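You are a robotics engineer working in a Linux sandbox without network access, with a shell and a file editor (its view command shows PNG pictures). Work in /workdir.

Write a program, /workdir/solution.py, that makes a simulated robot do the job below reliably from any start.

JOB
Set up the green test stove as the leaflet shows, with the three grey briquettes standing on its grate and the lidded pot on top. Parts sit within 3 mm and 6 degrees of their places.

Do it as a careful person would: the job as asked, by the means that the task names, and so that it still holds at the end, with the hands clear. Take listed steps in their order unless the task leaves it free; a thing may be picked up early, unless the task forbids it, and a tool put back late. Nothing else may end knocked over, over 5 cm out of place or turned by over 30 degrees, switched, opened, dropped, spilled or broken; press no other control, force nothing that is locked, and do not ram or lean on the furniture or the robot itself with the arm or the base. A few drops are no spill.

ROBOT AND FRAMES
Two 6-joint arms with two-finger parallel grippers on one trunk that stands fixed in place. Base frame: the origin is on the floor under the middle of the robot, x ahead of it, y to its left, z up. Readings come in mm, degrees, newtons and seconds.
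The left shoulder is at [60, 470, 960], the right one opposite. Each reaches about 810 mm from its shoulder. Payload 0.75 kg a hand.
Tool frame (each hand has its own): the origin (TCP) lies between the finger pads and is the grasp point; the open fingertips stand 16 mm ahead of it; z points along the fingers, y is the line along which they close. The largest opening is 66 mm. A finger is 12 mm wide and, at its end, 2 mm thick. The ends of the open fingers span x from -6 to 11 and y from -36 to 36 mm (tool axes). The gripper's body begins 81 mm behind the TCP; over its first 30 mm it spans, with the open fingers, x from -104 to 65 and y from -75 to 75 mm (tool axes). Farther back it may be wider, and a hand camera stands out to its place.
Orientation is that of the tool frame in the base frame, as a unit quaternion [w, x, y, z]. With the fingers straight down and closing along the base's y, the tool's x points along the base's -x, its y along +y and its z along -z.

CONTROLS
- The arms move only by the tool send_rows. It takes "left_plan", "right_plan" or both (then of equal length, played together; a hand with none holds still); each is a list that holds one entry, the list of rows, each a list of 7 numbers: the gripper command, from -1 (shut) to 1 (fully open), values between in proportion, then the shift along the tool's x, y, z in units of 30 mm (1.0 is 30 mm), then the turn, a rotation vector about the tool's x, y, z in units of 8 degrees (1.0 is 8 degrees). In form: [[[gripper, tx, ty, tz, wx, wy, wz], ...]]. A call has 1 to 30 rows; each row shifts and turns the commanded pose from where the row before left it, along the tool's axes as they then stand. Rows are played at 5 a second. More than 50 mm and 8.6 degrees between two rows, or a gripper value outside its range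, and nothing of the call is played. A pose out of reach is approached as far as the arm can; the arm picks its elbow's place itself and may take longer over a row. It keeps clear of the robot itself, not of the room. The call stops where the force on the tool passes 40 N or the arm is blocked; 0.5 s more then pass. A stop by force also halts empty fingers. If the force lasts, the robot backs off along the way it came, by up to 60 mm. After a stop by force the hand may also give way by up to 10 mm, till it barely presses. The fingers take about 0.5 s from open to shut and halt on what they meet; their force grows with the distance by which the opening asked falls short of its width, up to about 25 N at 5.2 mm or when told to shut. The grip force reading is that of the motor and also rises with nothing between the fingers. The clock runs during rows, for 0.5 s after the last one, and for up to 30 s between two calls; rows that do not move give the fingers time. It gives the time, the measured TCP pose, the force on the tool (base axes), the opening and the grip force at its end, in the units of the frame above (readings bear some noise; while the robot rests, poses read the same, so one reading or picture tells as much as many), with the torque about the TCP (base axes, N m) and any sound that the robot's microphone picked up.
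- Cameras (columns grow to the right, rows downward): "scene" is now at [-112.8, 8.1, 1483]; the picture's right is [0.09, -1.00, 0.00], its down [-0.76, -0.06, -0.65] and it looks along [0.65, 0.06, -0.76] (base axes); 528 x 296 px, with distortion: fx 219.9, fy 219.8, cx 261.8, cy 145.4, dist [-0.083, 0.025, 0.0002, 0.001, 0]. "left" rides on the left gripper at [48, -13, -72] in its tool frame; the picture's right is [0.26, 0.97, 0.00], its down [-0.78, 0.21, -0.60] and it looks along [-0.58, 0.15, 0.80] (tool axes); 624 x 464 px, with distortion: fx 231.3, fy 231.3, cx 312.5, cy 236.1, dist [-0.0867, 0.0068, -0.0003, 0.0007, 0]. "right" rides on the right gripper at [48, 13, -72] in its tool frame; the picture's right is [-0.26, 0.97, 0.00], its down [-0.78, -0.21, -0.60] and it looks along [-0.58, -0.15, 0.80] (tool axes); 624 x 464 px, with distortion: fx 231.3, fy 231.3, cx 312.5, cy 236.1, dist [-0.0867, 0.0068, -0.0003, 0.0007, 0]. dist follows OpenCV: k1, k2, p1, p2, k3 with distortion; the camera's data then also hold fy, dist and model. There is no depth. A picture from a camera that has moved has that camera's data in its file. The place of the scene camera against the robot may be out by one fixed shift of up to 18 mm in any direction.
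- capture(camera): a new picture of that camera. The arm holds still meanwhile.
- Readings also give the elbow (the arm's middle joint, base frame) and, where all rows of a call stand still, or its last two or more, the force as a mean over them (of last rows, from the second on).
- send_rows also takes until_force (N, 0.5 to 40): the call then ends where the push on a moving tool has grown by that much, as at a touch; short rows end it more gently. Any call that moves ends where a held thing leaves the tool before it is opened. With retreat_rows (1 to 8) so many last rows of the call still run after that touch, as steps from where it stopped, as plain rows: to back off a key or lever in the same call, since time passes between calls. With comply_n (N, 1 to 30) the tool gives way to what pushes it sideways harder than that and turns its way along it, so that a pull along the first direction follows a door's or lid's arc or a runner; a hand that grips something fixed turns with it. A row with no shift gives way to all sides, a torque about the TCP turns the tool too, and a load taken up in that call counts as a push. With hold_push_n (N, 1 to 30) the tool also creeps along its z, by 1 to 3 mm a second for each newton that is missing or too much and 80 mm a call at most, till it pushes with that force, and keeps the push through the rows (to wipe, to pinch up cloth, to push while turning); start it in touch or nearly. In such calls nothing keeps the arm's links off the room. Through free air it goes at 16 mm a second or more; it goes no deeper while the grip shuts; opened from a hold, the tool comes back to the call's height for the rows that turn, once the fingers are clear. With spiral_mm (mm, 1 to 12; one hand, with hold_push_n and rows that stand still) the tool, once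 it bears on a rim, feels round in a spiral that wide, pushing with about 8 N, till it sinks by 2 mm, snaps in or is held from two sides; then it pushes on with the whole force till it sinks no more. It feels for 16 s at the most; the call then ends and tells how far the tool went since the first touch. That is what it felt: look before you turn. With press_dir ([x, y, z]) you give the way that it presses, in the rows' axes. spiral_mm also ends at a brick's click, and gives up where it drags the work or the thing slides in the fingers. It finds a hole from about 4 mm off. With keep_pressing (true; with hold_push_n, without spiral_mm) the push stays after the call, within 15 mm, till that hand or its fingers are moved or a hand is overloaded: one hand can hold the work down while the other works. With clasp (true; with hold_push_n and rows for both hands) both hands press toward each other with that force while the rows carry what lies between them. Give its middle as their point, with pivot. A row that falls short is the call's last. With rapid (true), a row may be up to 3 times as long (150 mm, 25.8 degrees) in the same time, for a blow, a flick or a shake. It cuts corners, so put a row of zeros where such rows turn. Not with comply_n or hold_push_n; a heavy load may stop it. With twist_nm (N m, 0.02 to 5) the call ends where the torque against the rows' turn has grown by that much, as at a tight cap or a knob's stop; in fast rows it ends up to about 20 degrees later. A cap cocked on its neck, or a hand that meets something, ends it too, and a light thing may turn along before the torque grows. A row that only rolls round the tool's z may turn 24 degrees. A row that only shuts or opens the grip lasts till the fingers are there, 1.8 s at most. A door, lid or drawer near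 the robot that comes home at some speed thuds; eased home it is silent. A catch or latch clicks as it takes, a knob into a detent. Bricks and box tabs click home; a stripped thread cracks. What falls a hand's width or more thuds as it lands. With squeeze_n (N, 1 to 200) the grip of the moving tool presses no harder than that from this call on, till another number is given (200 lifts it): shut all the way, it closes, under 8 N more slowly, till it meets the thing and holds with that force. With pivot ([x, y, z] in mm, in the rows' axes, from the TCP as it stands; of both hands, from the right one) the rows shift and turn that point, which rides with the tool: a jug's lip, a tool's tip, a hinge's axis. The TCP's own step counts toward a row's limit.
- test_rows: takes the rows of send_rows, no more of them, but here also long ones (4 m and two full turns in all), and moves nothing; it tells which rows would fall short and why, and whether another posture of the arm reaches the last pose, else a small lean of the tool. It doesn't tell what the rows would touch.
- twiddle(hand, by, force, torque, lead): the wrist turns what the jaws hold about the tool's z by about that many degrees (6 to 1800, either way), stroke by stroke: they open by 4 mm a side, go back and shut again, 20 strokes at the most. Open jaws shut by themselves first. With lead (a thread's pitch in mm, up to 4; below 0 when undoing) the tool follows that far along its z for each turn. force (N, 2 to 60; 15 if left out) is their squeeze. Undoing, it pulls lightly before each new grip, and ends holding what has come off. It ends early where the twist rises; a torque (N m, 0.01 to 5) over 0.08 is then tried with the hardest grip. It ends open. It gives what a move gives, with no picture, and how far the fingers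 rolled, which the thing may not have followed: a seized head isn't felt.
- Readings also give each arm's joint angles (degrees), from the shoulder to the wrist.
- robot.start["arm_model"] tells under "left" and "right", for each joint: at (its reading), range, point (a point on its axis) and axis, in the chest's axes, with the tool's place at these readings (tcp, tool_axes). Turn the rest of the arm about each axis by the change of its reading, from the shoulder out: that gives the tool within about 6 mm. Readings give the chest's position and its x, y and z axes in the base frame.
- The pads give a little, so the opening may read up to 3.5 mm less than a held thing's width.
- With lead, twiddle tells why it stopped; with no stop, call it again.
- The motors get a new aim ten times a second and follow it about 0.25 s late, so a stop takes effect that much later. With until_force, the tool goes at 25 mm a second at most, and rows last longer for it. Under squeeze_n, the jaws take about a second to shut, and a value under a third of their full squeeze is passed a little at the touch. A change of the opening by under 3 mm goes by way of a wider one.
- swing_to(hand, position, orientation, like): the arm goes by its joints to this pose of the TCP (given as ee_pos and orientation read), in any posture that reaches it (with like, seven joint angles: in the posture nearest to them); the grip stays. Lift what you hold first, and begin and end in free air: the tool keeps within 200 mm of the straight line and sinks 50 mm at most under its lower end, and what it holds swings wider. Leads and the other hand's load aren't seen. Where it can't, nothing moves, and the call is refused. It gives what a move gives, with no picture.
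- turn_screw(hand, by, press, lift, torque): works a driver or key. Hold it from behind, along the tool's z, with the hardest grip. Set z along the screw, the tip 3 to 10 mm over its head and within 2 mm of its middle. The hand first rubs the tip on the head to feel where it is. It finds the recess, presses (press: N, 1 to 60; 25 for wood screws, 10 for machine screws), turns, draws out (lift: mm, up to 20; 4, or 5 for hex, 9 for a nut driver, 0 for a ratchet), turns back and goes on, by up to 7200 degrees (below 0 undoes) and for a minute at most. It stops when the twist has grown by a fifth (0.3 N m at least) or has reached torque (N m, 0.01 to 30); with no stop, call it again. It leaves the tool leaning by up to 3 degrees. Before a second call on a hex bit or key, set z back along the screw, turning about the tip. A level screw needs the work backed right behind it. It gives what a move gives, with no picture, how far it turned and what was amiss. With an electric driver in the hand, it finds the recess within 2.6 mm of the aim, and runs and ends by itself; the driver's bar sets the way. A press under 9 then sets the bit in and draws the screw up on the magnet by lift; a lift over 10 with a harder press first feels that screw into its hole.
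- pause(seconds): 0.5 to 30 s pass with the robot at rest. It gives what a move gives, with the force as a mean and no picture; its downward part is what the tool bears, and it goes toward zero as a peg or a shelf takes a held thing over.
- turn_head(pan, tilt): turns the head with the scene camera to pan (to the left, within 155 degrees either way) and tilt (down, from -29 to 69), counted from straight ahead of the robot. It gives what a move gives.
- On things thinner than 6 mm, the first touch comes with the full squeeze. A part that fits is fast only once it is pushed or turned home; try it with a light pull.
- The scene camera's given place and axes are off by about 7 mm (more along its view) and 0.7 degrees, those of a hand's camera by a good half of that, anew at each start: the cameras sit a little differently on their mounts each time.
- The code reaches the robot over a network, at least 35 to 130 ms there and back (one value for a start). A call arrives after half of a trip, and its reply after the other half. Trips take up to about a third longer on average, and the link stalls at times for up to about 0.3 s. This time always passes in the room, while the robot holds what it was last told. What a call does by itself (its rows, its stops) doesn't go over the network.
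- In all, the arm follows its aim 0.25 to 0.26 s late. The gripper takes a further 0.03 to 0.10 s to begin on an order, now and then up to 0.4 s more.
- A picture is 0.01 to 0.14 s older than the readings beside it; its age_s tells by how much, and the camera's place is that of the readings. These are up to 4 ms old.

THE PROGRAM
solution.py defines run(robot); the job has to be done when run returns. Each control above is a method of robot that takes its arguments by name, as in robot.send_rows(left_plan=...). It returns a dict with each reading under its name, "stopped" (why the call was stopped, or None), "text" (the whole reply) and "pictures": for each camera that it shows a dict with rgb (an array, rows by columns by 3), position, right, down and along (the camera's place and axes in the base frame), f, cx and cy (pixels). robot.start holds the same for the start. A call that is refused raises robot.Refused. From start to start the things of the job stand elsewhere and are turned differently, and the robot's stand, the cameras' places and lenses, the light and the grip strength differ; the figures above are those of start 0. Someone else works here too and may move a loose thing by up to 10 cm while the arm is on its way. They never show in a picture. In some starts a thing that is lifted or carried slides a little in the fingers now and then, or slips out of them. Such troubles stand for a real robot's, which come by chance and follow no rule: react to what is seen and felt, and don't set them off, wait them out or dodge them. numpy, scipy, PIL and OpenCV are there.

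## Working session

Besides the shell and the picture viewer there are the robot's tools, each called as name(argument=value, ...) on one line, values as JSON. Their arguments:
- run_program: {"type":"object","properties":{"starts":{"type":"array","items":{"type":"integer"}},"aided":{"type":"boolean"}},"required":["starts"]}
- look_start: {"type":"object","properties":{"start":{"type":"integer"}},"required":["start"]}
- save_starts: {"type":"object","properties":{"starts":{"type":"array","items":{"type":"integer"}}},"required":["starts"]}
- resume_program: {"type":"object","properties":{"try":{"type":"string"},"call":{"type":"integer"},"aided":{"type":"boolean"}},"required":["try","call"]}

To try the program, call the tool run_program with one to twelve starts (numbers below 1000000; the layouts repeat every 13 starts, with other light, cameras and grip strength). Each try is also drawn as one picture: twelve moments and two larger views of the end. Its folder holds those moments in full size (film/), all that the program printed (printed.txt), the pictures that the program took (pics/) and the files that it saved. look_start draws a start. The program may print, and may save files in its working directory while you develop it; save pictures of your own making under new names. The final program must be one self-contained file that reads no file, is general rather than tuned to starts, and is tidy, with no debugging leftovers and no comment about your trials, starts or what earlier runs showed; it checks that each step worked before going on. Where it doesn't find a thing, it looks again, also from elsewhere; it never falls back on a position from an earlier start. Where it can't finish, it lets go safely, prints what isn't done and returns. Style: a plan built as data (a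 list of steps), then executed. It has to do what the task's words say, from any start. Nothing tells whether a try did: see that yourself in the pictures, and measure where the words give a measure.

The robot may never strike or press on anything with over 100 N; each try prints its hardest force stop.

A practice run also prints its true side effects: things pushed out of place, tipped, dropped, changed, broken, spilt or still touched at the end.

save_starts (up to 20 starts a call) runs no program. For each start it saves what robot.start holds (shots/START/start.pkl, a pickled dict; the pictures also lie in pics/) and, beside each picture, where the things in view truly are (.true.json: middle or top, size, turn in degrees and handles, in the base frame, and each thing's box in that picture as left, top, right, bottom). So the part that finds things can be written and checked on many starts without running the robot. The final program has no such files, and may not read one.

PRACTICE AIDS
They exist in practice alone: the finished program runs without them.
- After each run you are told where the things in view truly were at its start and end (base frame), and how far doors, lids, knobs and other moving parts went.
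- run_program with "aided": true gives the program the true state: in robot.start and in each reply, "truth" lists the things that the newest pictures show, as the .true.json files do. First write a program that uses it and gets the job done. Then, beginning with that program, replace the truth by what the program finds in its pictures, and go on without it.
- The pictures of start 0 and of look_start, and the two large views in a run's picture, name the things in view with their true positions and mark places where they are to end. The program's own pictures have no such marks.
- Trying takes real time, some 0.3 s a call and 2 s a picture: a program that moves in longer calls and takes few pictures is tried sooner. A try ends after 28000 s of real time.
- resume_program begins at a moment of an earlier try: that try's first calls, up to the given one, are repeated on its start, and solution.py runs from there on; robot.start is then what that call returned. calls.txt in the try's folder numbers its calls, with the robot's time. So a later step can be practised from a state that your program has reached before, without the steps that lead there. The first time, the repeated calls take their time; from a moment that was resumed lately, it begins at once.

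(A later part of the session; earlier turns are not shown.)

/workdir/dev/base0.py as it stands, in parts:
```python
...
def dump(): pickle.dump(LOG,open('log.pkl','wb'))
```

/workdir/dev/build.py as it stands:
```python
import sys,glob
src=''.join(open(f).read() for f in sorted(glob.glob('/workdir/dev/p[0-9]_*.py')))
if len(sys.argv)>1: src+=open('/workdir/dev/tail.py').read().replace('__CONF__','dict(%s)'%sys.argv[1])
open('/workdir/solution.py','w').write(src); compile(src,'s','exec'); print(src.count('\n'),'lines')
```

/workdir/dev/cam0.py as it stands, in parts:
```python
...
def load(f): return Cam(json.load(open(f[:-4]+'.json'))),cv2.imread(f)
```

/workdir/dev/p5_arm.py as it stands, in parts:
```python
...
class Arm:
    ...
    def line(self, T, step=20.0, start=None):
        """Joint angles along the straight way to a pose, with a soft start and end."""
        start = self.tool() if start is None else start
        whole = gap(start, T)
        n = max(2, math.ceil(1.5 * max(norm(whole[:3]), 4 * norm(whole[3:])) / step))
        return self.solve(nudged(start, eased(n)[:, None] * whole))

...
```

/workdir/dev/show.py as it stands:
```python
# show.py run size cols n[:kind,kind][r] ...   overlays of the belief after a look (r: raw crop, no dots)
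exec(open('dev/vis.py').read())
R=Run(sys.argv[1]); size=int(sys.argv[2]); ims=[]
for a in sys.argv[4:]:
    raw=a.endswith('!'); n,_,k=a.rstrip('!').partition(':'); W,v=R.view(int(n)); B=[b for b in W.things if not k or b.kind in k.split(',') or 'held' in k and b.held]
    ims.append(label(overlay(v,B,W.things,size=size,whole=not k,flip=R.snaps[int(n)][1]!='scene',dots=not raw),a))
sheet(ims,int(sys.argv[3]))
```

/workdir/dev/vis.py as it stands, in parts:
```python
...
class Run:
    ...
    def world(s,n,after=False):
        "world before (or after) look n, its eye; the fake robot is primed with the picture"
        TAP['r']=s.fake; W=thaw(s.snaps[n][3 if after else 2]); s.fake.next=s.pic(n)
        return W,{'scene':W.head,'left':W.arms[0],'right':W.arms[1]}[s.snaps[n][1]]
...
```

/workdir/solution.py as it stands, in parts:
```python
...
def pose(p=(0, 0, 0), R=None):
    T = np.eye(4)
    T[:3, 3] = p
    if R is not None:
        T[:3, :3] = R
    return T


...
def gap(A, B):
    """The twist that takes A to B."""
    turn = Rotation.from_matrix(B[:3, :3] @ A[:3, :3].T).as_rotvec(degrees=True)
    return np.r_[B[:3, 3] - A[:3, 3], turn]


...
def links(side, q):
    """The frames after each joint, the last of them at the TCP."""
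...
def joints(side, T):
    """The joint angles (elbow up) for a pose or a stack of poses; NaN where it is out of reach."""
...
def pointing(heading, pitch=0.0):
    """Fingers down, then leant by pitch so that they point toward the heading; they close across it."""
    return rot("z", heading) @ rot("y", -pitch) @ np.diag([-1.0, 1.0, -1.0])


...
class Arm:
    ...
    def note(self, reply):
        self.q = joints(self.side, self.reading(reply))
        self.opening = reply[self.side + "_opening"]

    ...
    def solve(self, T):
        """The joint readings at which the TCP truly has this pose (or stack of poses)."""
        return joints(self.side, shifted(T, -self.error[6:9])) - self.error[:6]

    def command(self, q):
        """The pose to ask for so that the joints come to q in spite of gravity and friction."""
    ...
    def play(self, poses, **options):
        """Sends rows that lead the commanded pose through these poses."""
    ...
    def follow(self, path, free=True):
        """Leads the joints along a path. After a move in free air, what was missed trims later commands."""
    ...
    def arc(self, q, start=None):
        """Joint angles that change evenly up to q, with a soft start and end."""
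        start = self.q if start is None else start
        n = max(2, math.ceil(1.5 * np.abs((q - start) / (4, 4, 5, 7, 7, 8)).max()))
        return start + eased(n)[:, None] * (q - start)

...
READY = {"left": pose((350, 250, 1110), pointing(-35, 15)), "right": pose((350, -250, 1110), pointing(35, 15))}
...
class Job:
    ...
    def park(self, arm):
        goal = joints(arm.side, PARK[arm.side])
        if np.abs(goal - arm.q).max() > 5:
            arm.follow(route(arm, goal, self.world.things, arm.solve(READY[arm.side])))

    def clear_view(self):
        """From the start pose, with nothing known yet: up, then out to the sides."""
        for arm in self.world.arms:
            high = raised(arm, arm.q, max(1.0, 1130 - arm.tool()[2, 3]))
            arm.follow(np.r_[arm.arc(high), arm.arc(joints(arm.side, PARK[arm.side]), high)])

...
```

```bash
cd /workdir; python3 dev/show.py 017_ 440 3 14:stove 48:stove,held 56:stove,held 40:stove,held! 48:stove,held! 56:stove,held! && sed -n '/^  40/,/^  56/p' runs/017_*/diag.txt | cut -c1-100
```

```text
  40   94   look right st78 ri89 PA89 br67 | slid [-1.3 -0.6  0.2  0.1 -0.3 -0.8] tilt 0.2 true 0 of
  41   96   moved 1 miss [ 0.1  0.6  0.1  0.2 -0.1 -0.1] F [3.1, 6.7, -0.7]
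  42   97   moved 1 miss [-0.6 -0.1 -0.2 -0.1 -0.1  0.4] F [0.6, 0.5, -4.5]
  43   98   moved 1 miss [-0.6 -0.2 -0.2 -0.  -0.   0.5] F [0.4, 0.2, -3.4]
  44   99   moved 1 miss [-0.6 -0.2 -0.1 -0.   0.1  0. ] F [-1.2, -2.9, -3.8]
  45  100   moved 1 miss [-0.5 -0.1 -0.  -0.   0.1  0. ] F [-1.6, -2.4, -3.8]
  46  102   moved 1 miss [-0.5 -0.1  0.1 -0.   0.1 -0. ] F [-4.0, -6.5, -3.0]
  47  103   moved 2 miss [ 2.5  0.7  1.6  0.  -0.1 -0.1] F [-3.6, -7.2, -1.2]
  48  103   look right st88 ri85 PA83 br57 re69 re86 re96 | slid [-1.3 -0.7  0.2 -0.1 -0.3 -0.9] til
  49  104   moved 1 miss [ 2.3  0.5  1.5  0.2 -0.1 -0.2] F [0.0, -0.2, -1.9]
  50  106   moved 1 miss [ 0.9  1.7  1.5  0.2 -0.2 -0.1] F [2.1, 1.8, -2.3]
  51  107   moved 1 miss [-0.6 -0.9 -0.  -0.1  0.  -0.1] F [3.4, 5.6, -1.1]
  52  108   moved 1 miss [-0.6 -0.9 -0.2 -0.2 -0.   0.3] F [-1.7, -3.6, -1.3]
  53  109   moved 1 miss [-0.4  0.3  0.1  0.2  0.   0.1] F [-3.8, -3.5, -1.5]
  54  110   moved 1 miss [-0.4 -0.7 -0.  -0.1  0.2 -0.5] F [-3.4, -5.5, -1.8]
  55  112   moved 3 miss [-8.4 -4.7 -6.4 -1.2  1.2 -0.7] F [-13.1, -9.2, 0.2]
  56  112   look right st64 ri83 PA61 br47 re65 re96 re81 | slid [-3.5 -1.6 -2.7  0.7 -4.4 -0.6] til
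```

View /workdir/pics/m.png

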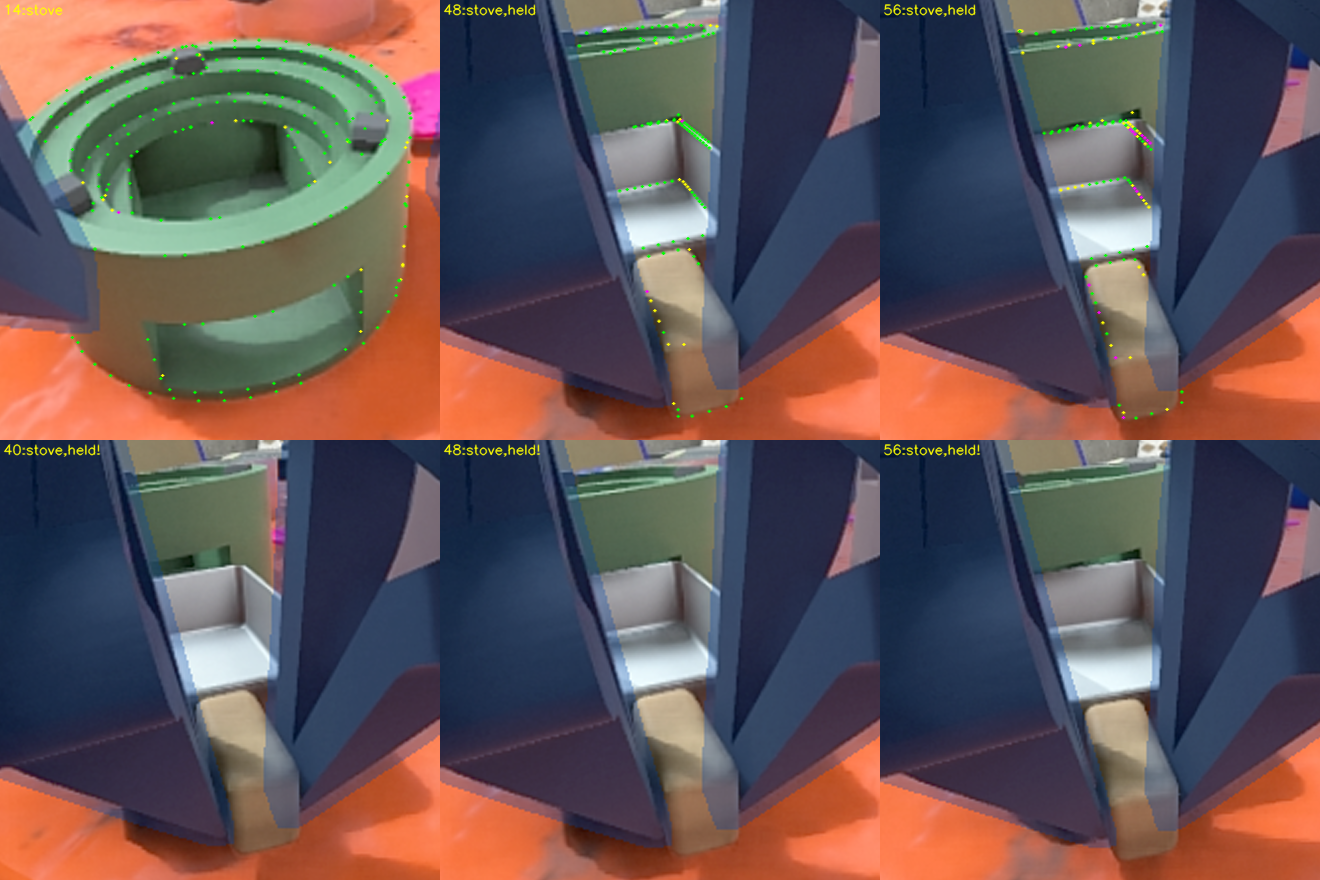

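```bash
cd /workdir; cat > dev/e8.py <<'E'

import pickle
def run(robot):
    job=Job(robot); job.clear_view(); L,Rr=job.world.arms; rng=np.random.default_rng(1); OUT=[]
    for arm,T in ((Rr,pose((280,-70,900),pointing(45,20))),(L,pose((480,130,950),pointing(-30,10)))):
        arm.follow(arm.arc(arm.solve(READY[arm.side]))); q0=arm.solve(T); arm.follow(arm.arc(q0)); arm.trim[:]=0
        for i in range(60):
            mode=i%3; size=(2.0,0.6,0.15)[i//3%3]
            q=arm.q.copy(); d=rng.normal(size=6)*size; d=np.where(np.abs(q+d-q0)>4,-d,d); goal=q+d
            cq=lambda x,lean:(setattr(arm,'lean',lean),arm.command(x))[1]
            s=np.sign(d); f=[[.5,1,1],[.2,.45,.7,.85,.93,.97,1,1],[.2,.45,.7,.85,.93,.97,1,1]][mode]
            poses=[cq(q+d*x,s*1.0) for x in f]; last=joints(arm.side,poses[-1])
            if mode==2: poses+=[cq(goal,s*0.0)]
            else: poses+=[cq(goal,s*(1,0,1,1,1,1))]
            arm.play(poses); OUT.append((arm.side,mode,size,q,goal,last,arm.q.copy()))
        arm.follow(arm.arc(arm.solve(READY[arm.side]))); job.park(arm)
    pickle.dump(OUT,open('servo.pkl','wb'))
E
python3 dev/build.py; cat dev/e8.py >> solution.py
```

```text
1404 lines
```

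run_program(starts=[11,4], aided=true)

```text
start 11: the program ran to its end; ended at 301 s after 133 calls; force stops 0; side effects: none; picture: runs/018_start11/film.png
truly, at the start (base frame, mm): silver ash pan middle [303.0, -267.0, 764.0], turned 4.0 degrees; black grate middle [391.0, 222.0, 774.0], turned -90.0 degrees; grey test briquette middle [458.0, -261.0, 783.0], turned 104.0 degrees; grey test briquette middle [470.0, -340.0, 783.0], turned -136.0 degrees; grey test briquette middle [387.0, -332.0, 783.0], turned 173.0 degrees; clay fire ring middle [423.0, -149.0, 787.0], turned -90.0 degrees; black pot rest middle [287.0, 217.0, 770.0], turned 18.0 degrees; black pot rest middle [258.0, 142.0, 770.0], turned -92.0 degrees; black pot rest middle [246.0, 76.0, 770.0], turned -82.0 degrees; silver test pot middle [660.0, 148.0, 780.0], turned -6.0 degrees; silver pot lid middle [595.0, -146.0, 768.0], turned -99.0 degrees; green stove body middle [400.0, 50.0, 785.0], turned -45.0 degrees; pink serving spoon middle [597.0, -12.0, 757.0], turned 166.0 degrees
truly, at the end (base frame, mm): silver ash pan middle [303.0, -267.0, 764.0], turned 4.0 degrees; black grate middle [391.0, 222.0, 774.0], turned -90.0 degrees; grey test briquette middle [458.0, -261.0, 783.0], turned 104.0 degrees; grey test briquette middle [470.0, -340.0, 783.0], turned -136.0 degrees; grey test briquette middle [387.0, -332.0, 783.0], turned 173.0 degrees; clay fire ring middle [423.0, -149.0, 787.0], turned -90.0 degrees; black pot rest middle [287.0, 217.0, 770.0], turned 18.0 degrees; black pot rest middle [258.0, 142.0, 770.0], turned -92.0 degrees; black pot rest middle [246.0, 76.0, 770.0], turned -82.0 degrees; silver test pot middle [660.0, 148.0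, 780.0], turned -6.0 degrees; silver pot lid middle [595.0, -146.0, 768.0], turned -99.0 degrees; stove leaflet middle [370.0, 514.0, 883.0], turned -89.0 degrees

start 4: the program ran to its end; ended at 309 s after 133 calls; force stops 0; side effects: none; picture: runs/018_start4/film.png
truly, at the start (base frame, mm): silver ash pan middle [384.0, -299.0, 764.0], turned 178.0 degrees; black grate middle [533.0, 225.0, 774.0], turned -94.0 degrees; grey test briquette middle [472.0, -263.0, 783.0], turned -77.0 degrees; grey test briquette middle [575.0, -261.0, 783.0], turned -83.0 degrees; grey test briquette middle [539.0, -326.0, 783.0], turned -106.0 degrees; clay fire ring middle [533.0, -157.0, 787.0], turned 88.0 degrees; black pot rest middle [352.0, 7.0, 770.0], turned 97.0 degrees; black pot rest middle [359.0, 170.0, 770.0], turned -53.0 degrees; black pot rest middle [418.0, 193.0, 770.0], turned 55.0 degrees; silver test pot middle [741.0, 145.0, 780.0], turned -39.0 degrees; silver pot lid middle [688.0, -268.0, 768.0], turned -173.0 degrees; green stove body middle [500.0, 50.0, 785.0], turned -45.0 degrees; pink serving spoon middle [697.0, -13.0, 757.0], turned 166.0 degrees
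truly, at the end (base frame, mm): silver ash pan middle [384.0, -299.0, 764.0], turned 178.0 degrees; black grate middle [533.0, 225.0, 774.0], turned -94.0 degrees; grey test briquette middle [472.0, -263.0, 783.0], turned -77.0 degrees; grey test briquette middle [575.0, -261.0, 783.0], turned -83.0 degrees; grey test briquette middle [539.0, -326.0, 783.0], turned -106.0 degrees; clay fire ring middle [533.0, -157.0, 787.0], turned 88.0 degrees; black pot rest middle [352.0, 7.0, 770.0], turned 97.0 degrees; black pot rest middle [359.0, 170.0, 770.0], turned -53.0 degrees; black pot rest middle [418.0, 193.0, 770.0], turned 55.0 degrees; silver test pot middle [741.0, 145.0, 780.0], turned -39.0 degrees; silver pot lid middle [688.0, -268.0, 768.0], turned -173.0 degrees; stove leaflet middle [474.0, 515.0, 883.0], turned -90.0 degrees
```

```bash
cd /workdir; cat > dev/k6.py <<'E'
import pickle,glob,numpy as np,sys
np.set_printoptions(precision=2,suppress=True,linewidth=170)
import matplotlib; matplotlib.use('Agg')
E
python3 dev/k6.py 2>&1 | tail -1; cat > dev/k6.py <<'E'
import pickle,glob,numpy as np,sys,cv2
np.set_printoptions(precision=2,suppress=True,linewidth=170)
rows=[]
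for f in sorted(glob.glob('runs/%s*/servo.pkl'%sys.argv[1])):
    O=pickle.load(open(f,'rb'))
    for side in ('right','left'):
        ims=[]
        for j in range(6):
            im=np.full((200,220,3),255,np.uint8); cv2.line(im,(0,100),(220,100),(180,)*3); cv2.line(im,(110,0),(110,200),(180,)*3)
            for y in (-.5,.5): cv2.line(im,(0,int(100-y*120)),(220,int(100-y*120)),(230,)*3)
            for s,mode,size,q,goal,last,end in O:
                if s==side:
                    d=goal[j]-q[j]; cv2.circle(im,(int(110+np.sign(d)*np.sqrt(abs(d))*50),int(100-(end[j]-goal[j])*120)),2,[(0,0,255),(0,150,0),(255,0,0)][mode],-1)
            cv2.putText(im,'%s J%d'%(side,j+1),(2,12),0,.4,(0,0,0)); cv2.rectangle(im,(0,0),(219,199),(0,0,0)); ims.append(im)
        rows.append(np.hstack(ims))
cv2.imwrite('pics/m.png',np.vstack(rows))
E
python3 dev/k6.py 018_
```

```text
ModuleNotFoundError: No module named 'matplotlib'
```

View /workdir/pics/m.png

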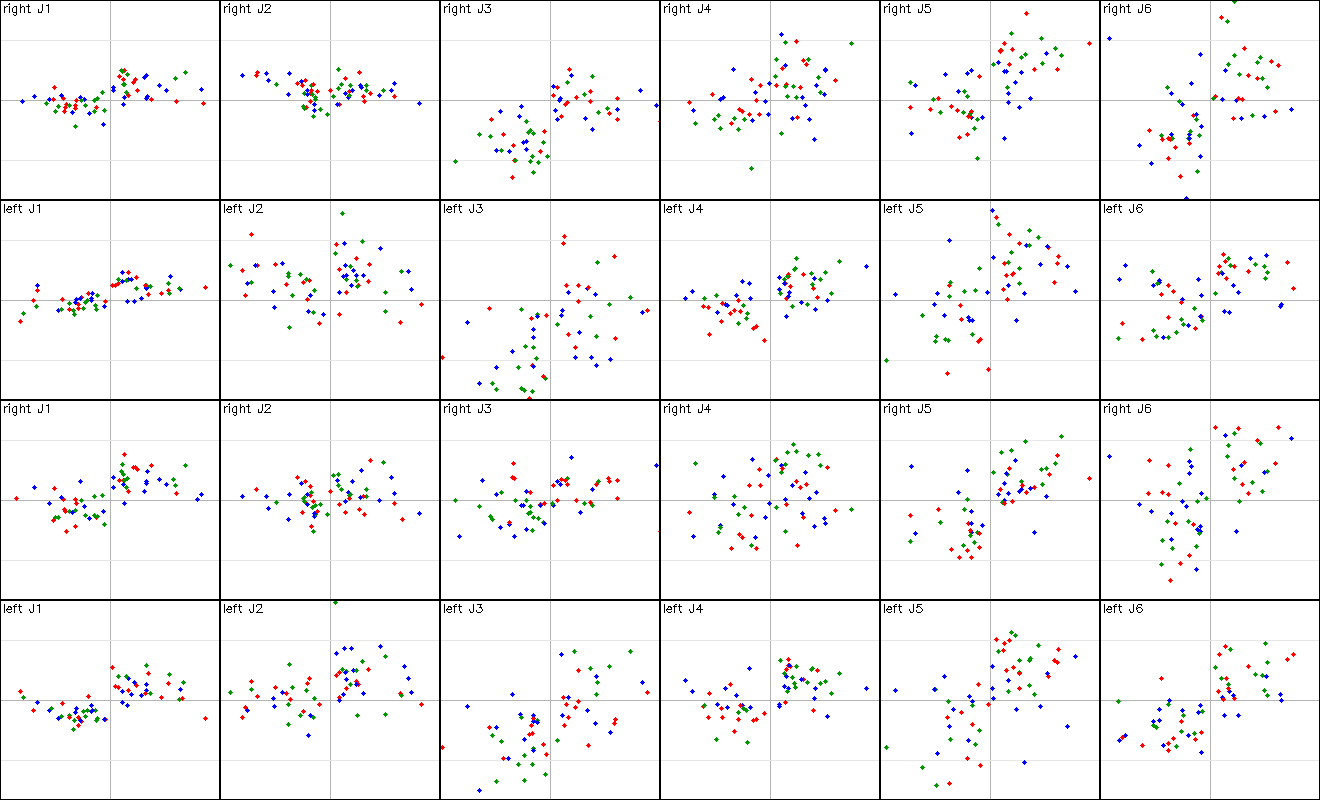

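```bash
cd /workdir; cat > dev/k7.py <<'E'
import pickle,glob,numpy as np,sys
np.set_printoptions(precision=2,suppress=True,linewidth=170)
for f in sorted(glob.glob('runs/018_*/servo.pkl')):
    O=pickle.load(open(f,'rb'))
    for side in ('right','left'):
        o=[x for x in O if x[0]==side]; q,goal,last,end=(np.array([x[k] for x in o]) for k in (3,4,5,6)); mode=np.array([x[1] for x in o])
        y=end-last; mv=end-q; s=np.sign(goal-q); print(f[5:-10],side)
        def fit(A,y): c=np.linalg.lstsq(A,y,rcond=None)[0]; return c,np.sqrt(((A@c-y)**2).sum()/(len(y)-A.shape[1]))
        for j in range(6):
            one=np.ones(len(y)); base=[one,s[:,j]]
            c,r=fit(np.c_[tuple(base)],y[:,j]); t='  J%d band %.2f sd %.2f'%(j+1,-c[1],r)
            c,r=fit(np.c_[one,s],y[:,j]); t+=' | all signs %.2f'%r
            c,r=fit(np.c_[one,s[:,j],np.roll(s[:,j],1),np.roll(y[:,j],1),np.tanh((goal-q)[:,j]/0.5),mode==2],y[:,j]); t+=' | hist %.2f %s'%(r,c[1:])
            best=min((fit(np.c_[one,s[:,j],np.sin(2*np.pi*end[:,j]/P),np.cos(2*np.pi*end[:,j]/P)],y[:,j])[1],P) for P in 1/np.arange(.05,4,.01)); t+=' | cog %.2f P%.2f'%best
            best=min((fit(np.c_[one,s[:,j],s[:,j]*np.sin(2*np.pi*end[:,j]/P),s[:,j]*np.cos(2*np.pi*end[:,j]/P)],y[:,j])[1],P) for P in 1/np.arange(.05,4,.01)); t+=' | fr %.2f P%.2f'%best
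            print(t)
E
python3 dev/k7.py
```

```text
018_start11 right
  J1 band 0.12 sd 0.08 | all signs 0.08 | hist 0.08 [-0.09  0.03  0.2  -0.05 -0.03] | cog 0.08 P0.27 | fr 0.07 P0.84
  J2 band 1.04 sd 0.09 | all signs 0.09 | hist 0.08 [-0.99  0.15  0.16 -0.11  0.01] | cog 0.08 P2.17 | fr 0.09 P0.53
  J3 band 0.25 sd 0.14 | all signs 0.14 | hist 0.13 [-0.19  0.11  0.32 -0.12  0.03] | cog 0.13 P0.74 | fr 0.13 P0.44
  J4 band 0.07 sd 0.20 | all signs 0.19 | hist 0.20 [-0.06  0.05 -0.04 -0.02 -0.01] | cog 0.18 P1.69 | fr 0.19 P0.37
  J5 band 0.11 sd 0.20 | all signs 0.20 | hist 0.20 [-0.11  0.    0.11  0.   -0.09] | cog 0.18 P0.63 | fr 0.19 P1.39
  J6 band 0.09 sd 0.27 | all signs 0.26 | hist 0.27 [-0.06 -0.06 -0.13 -0.08  0.01] | cog 0.26 P0.31 | fr 0.24 P4.35
018_start11 left
  J1 band 0.13 sd 0.06 | all signs 0.06 | hist 0.06 [-0.12  0.05  0.34 -0.02  0.03] | cog 0.06 P0.65 | fr 0.06 P0.32
  J2 band 1.22 sd 0.18 | all signs 0.18 | hist 0.17 [-1.12 -0.22 -0.15 -0.18 -0.01] | cog 0.17 P0.31 | fr 0.17 P5.56
  J3 band 0.20 sd 0.31 | all signs 0.30 | hist 0.31 [-0.19 -0.01  0.13 -0.01 -0.07] | cog 0.29 P0.26 | fr 0.28 P0.47
  J4 band 0.09 sd 0.12 | all signs 0.12 | hist 0.12 [-0.07 -0.01 -0.   -0.03  0.02] | cog 0.11 P0.57 | fr 0.11 P0.54
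  J5 band 0.06 sd 0.24 | all signs 0.23 | hist 0.24 [-0.01 -0.03 -0.06 -0.09  0.06] | cog 0.20 P6.67 | fr 0.23 P0.68
  J6 band 0.17 sd 0.17 | all signs 0.16 | hist 0.17 [-0.15 -0.03 -0.24 -0.04  0.  ] | cog 0.16 P1.08 | fr 0.17 P0.95
018_start4 right
  J1 band 0.08 sd 0.10 | all signs 0.09 | hist 0.10 [-0.06  0.03  0.23 -0.04 -0.02] | cog 0.09 P4.76 | fr 0.09 P3.23
  J2 band 1.00 sd 0.12 | all signs 0.12 | hist 0.12 [-0.96 -0.04 -0.01 -0.08  0.  ] | cog 0.11 P0.27 | fr 0.11 P0.47
  J3 band 0.36 sd 0.15 | all signs 0.15 | hist 0.14 [-0.32  0.06  0.26 -0.06 -0.05] | cog 0.14 P9.09 | fr 0.14 P0.34
  J4 band 0.09 sd 0.23 | all signs 0.22 | hist 0.23 [-0.06  0.04  0.2  -0.04 -0.05] | cog 0.21 P2.78 | fr 0.21 P0.42
  J5 band 0.10 sd 0.18 | all signs 0.17 | hist 0.18 [-0.1   0.02 -0.18 -0.03  0.04] | cog 0.16 P1.39 | fr 0.17 P0.34
  J6 band 0.08 sd 0.28 | all signs 0.28 | hist 0.26 [ 0.05  0.05  0.36 -0.18  0.09] | cog 0.26 P4.76 | fr 0.26 P0.31
018_start4 left
  J1 band 0.10 sd 0.08 | all signs 0.08 | hist 0.08 [-0.07  0.02  0.14 -0.05 -0.02] | cog 0.08 P0.27 | fr 0.08 P3.12
  J2 band 1.16 sd 0.17 | all signs 0.16 | hist 0.17 [-1.1   0.15  0.12 -0.1  -0.02] | cog 0.16 P1.30 | fr 0.16 P0.46
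  J3 band 0.22 sd 0.24 | all signs 0.24 | hist 0.24 [-0.24  0.04  0.16  0.01  0.09] | cog 0.21 P0.69 | fr 0.22 P0.32
  J4 band 0.08 sd 0.13 | all signs 0.14 | hist 0.13 [-0.04 -0.01  0.13 -0.07  0.02] | cog 0.13 P3.85 | fr 0.13 P0.30
  J5 band 0.06 sd 0.24 | all signs 0.23 | hist 0.23 [-0.02  0.05 -0.1  -0.08 -0.07] | cog 0.23 P1.54 | fr 0.22 P0.36
  J6 band 0.11 sd 0.16 | all signs 0.15 | hist 0.16 [-0.14 -0.02 -0.09  0.03 -0.07] | cog 0.14 P0.32 | fr 0.15 P0.29
```

```bash
cd /workdir; cat > dev/e8.py <<'E'

import pickle
def run(robot):
    job=Job(robot); job.clear_view(); L,Rr=job.world.arms; rng=np.random.default_rng(1); OUT=[]; global FRICTION
    arm,T=(L,pose((480,130,950),pointing(-30,10)))
    arm.follow(arm.arc(arm.solve(READY[arm.side]))); q0=arm.solve(T); arm.follow(arm.arc(q0)); arm.trim[:]=0
    cq=lambda x,lean:(setattr(arm,'lean',lean),arm.command(x))[1]
    for mode in range(5):
        for i in range(26):
            size=(1.5,0.4)[i%2]
            q=arm.q.copy(); d=rng.normal(size=6)*size; d+=np.sign(d)*.2; d=np.where(np.abs(q+d-q0)>4,-d,d); goal=q+d; s=np.sign(d)
            FRICTION=np.array([.27,.4,.65,.25,.5,.4]) if mode==0 else np.array([.11,.38,.26,.08,.08,.11])
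            P=cq(goal,s*1.0); last=joints(arm.side,P)
            if mode==0:
                x,y,z,w=Rotation.from_matrix(P[:3,:3]).as_quat().tolist(); arm.note(robot.swing_to(hand=arm.side,position=P[:3,3].tolist(),orientation=[w,x,y,z])); arm.aim=P
            if mode==1: arm.play([cq(q+d*.5,s*1.),P])
            if mode==2: arm.play([cq(q+d*.5,s*1.),P,P,P,P,P,P])
            if mode==3: arm.play([cq(q+d*x,s*1.) for x in (.3,.6,.8,.9,.95,.98,.99,1)])
            if mode==4: arm.play([cq(q+d*.5,s*1.),P],until_force=39)
            e=arm.q.copy()
            if i%4==0: arm.note(robot.pause(seconds=1))
            OUT.append((arm.side,mode,size,q,goal,last,e,arm.q.copy()))
    pickle.dump(OUT,open('servo.pkl','wb'))
E
python3 dev/build.py; cat dev/e8.py >> solution.py
cat > dev/k7.py <<'E'
exec(open('dev/vis.py').read())
for f in sorted(glob.glob('runs/019_*/servo.pkl')):
    O=pickle.load(open(f,'rb'))
    for mode in range(5):
        o=[x for x in O if x[1]==mode]; q,goal,last,end,late=(np.array([x[k] for x in o]) for k in (3,4,5,6,7)); y=end-last; s=np.sign(goal-q); res=[];band=[]
        for j in range(6):
            A=np.c_[np.ones(len(y)),s[:,j]]; c=np.linalg.lstsq(A,y[:,j],rcond=None)[0]; res.append(y[:,j]-A@c); band.append(-c[1])
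        res=np.array(res).T; C=np.array([gap(links('left',g)[-1],links('left',g+r)[-1]) for g,r in zip(goal,res)])
        print(mode,'band',np.array(band),'sd',res.std(0),'cart',C.std(0),'creep',((late-end)*s)[::4].mean(0))
E
```

```text
1404 lines
```

run_program(starts=[11], aided=true)

```text
start 11: the program ran to its end; ended at 280 s after 172 calls; force stops 0; side effects: none; picture: runs/019_start11/film.png
truly, at the start (base frame, mm): silver ash pan middle [303.0, -267.0, 764.0], turned 4.0 degrees; black grate middle [391.0, 222.0, 774.0], turned -90.0 degrees; grey test briquette middle [458.0, -261.0, 783.0], turned 104.0 degrees; grey test briquette middle [470.0, -340.0, 783.0], turned -136.0 degrees; grey test briquette middle [387.0, -332.0, 783.0], turned 173.0 degrees; clay fire ring middle [423.0, -149.0, 787.0], turned -90.0 degrees; black pot rest middle [287.0, 217.0, 770.0], turned 18.0 degrees; black pot rest middle [258.0, 142.0, 770.0], turned -92.0 degrees; black pot rest middle [246.0, 76.0, 770.0], turned -82.0 degrees; silver test pot middle [660.0, 148.0, 780.0], turned -6.0 degrees; silver pot lid middle [595.0, -146.0, 768.0], turned -99.0 degrees; green stove body middle [400.0, 50.0, 785.0], turned -45.0 degrees; pink serving spoon middle [597.0, -12.0, 757.0], turned 166.0 degrees
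truly, at the end (base frame, mm): silver ash pan middle [303.0, -267.0, 764.0], turned 4.0 degrees; black grate middle [391.0, 222.0, 774.0], turned -90.0 degrees; grey test briquette middle [458.0, -261.0, 783.0], turned 104.0 degrees; grey test briquette middle [470.0, -340.0, 783.0], turned -136.0 degrees; grey test briquette middle [387.0, -332.0, 783.0], turned 173.0 degrees; clay fire ring middle [423.0, -149.0, 787.0], turned -90.0 degrees; black pot rest middle [287.0, 217.0, 770.0], turned 18.0 degrees; black pot rest middle [258.0, 142.0, 770.0], turned -92.0 degrees; black pot rest middle [246.0, 76.0, 770.0], turned -82.0 degrees; silver test pot middle [660.0, 148.0, 780.0], turned -6.0 degrees; silver pot lid middle [595.0, -146.0, 768.0], turned -99.0 degrees; green stove body middle [400.0, 50.0, 785.0], turned -45.0 degrees; pink serving spoon middle [597.0, -12.0, 757.0], turned 166.0 degrees; stove leaflet middle [370.0, 514.0, 883.0], turned -89.0 degrees
```

```bash
cd /workdir; python3 dev/k7.py
```

```text
0 band [0.19 1.28 0.45 0.16 0.14 0.22] sd [0.06 0.15 0.23 0.14 0.22 0.14] cart [0.42 0.37 0.63 0.14 0.16 0.11] creep [ 0.1   0.05  0.29  0.15  0.11 -0.02]
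1 band [0.18 1.21 0.36 0.14 0.27 0.21] sd [0.08 0.11 0.22 0.16 0.21 0.13] cart [0.53 0.57 0.67 0.15 0.17 0.09] creep [0.02 0.07 0.12 0.05 0.16 0.02]
2 band [0.16 1.19 0.23 0.14 0.18 0.24] sd [0.07 0.12 0.2  0.17 0.19 0.15] cart [0.54 0.55 1.14 0.18 0.2  0.14] creep [0.03 0.06 0.03 0.01 0.03 0.01]
3 band [0.16 1.24 0.21 0.13 0.11 0.24] sd [0.08 0.1  0.23 0.12 0.23 0.17] cart [0.65 0.47 1.01 0.11 0.16 0.15] creep [0.02 0.03 0.09 0.02 0.08 0.02]
4 band [0.19 1.26 0.31 0.17 0.2  0.17] sd [0.06 0.14 0.21 0.13 0.2  0.12] cart [0.51 0.45 0.75 0.16 0.14 0.12] creep [0.03 0.08 0.09 0.04 0.02 0.03]
```

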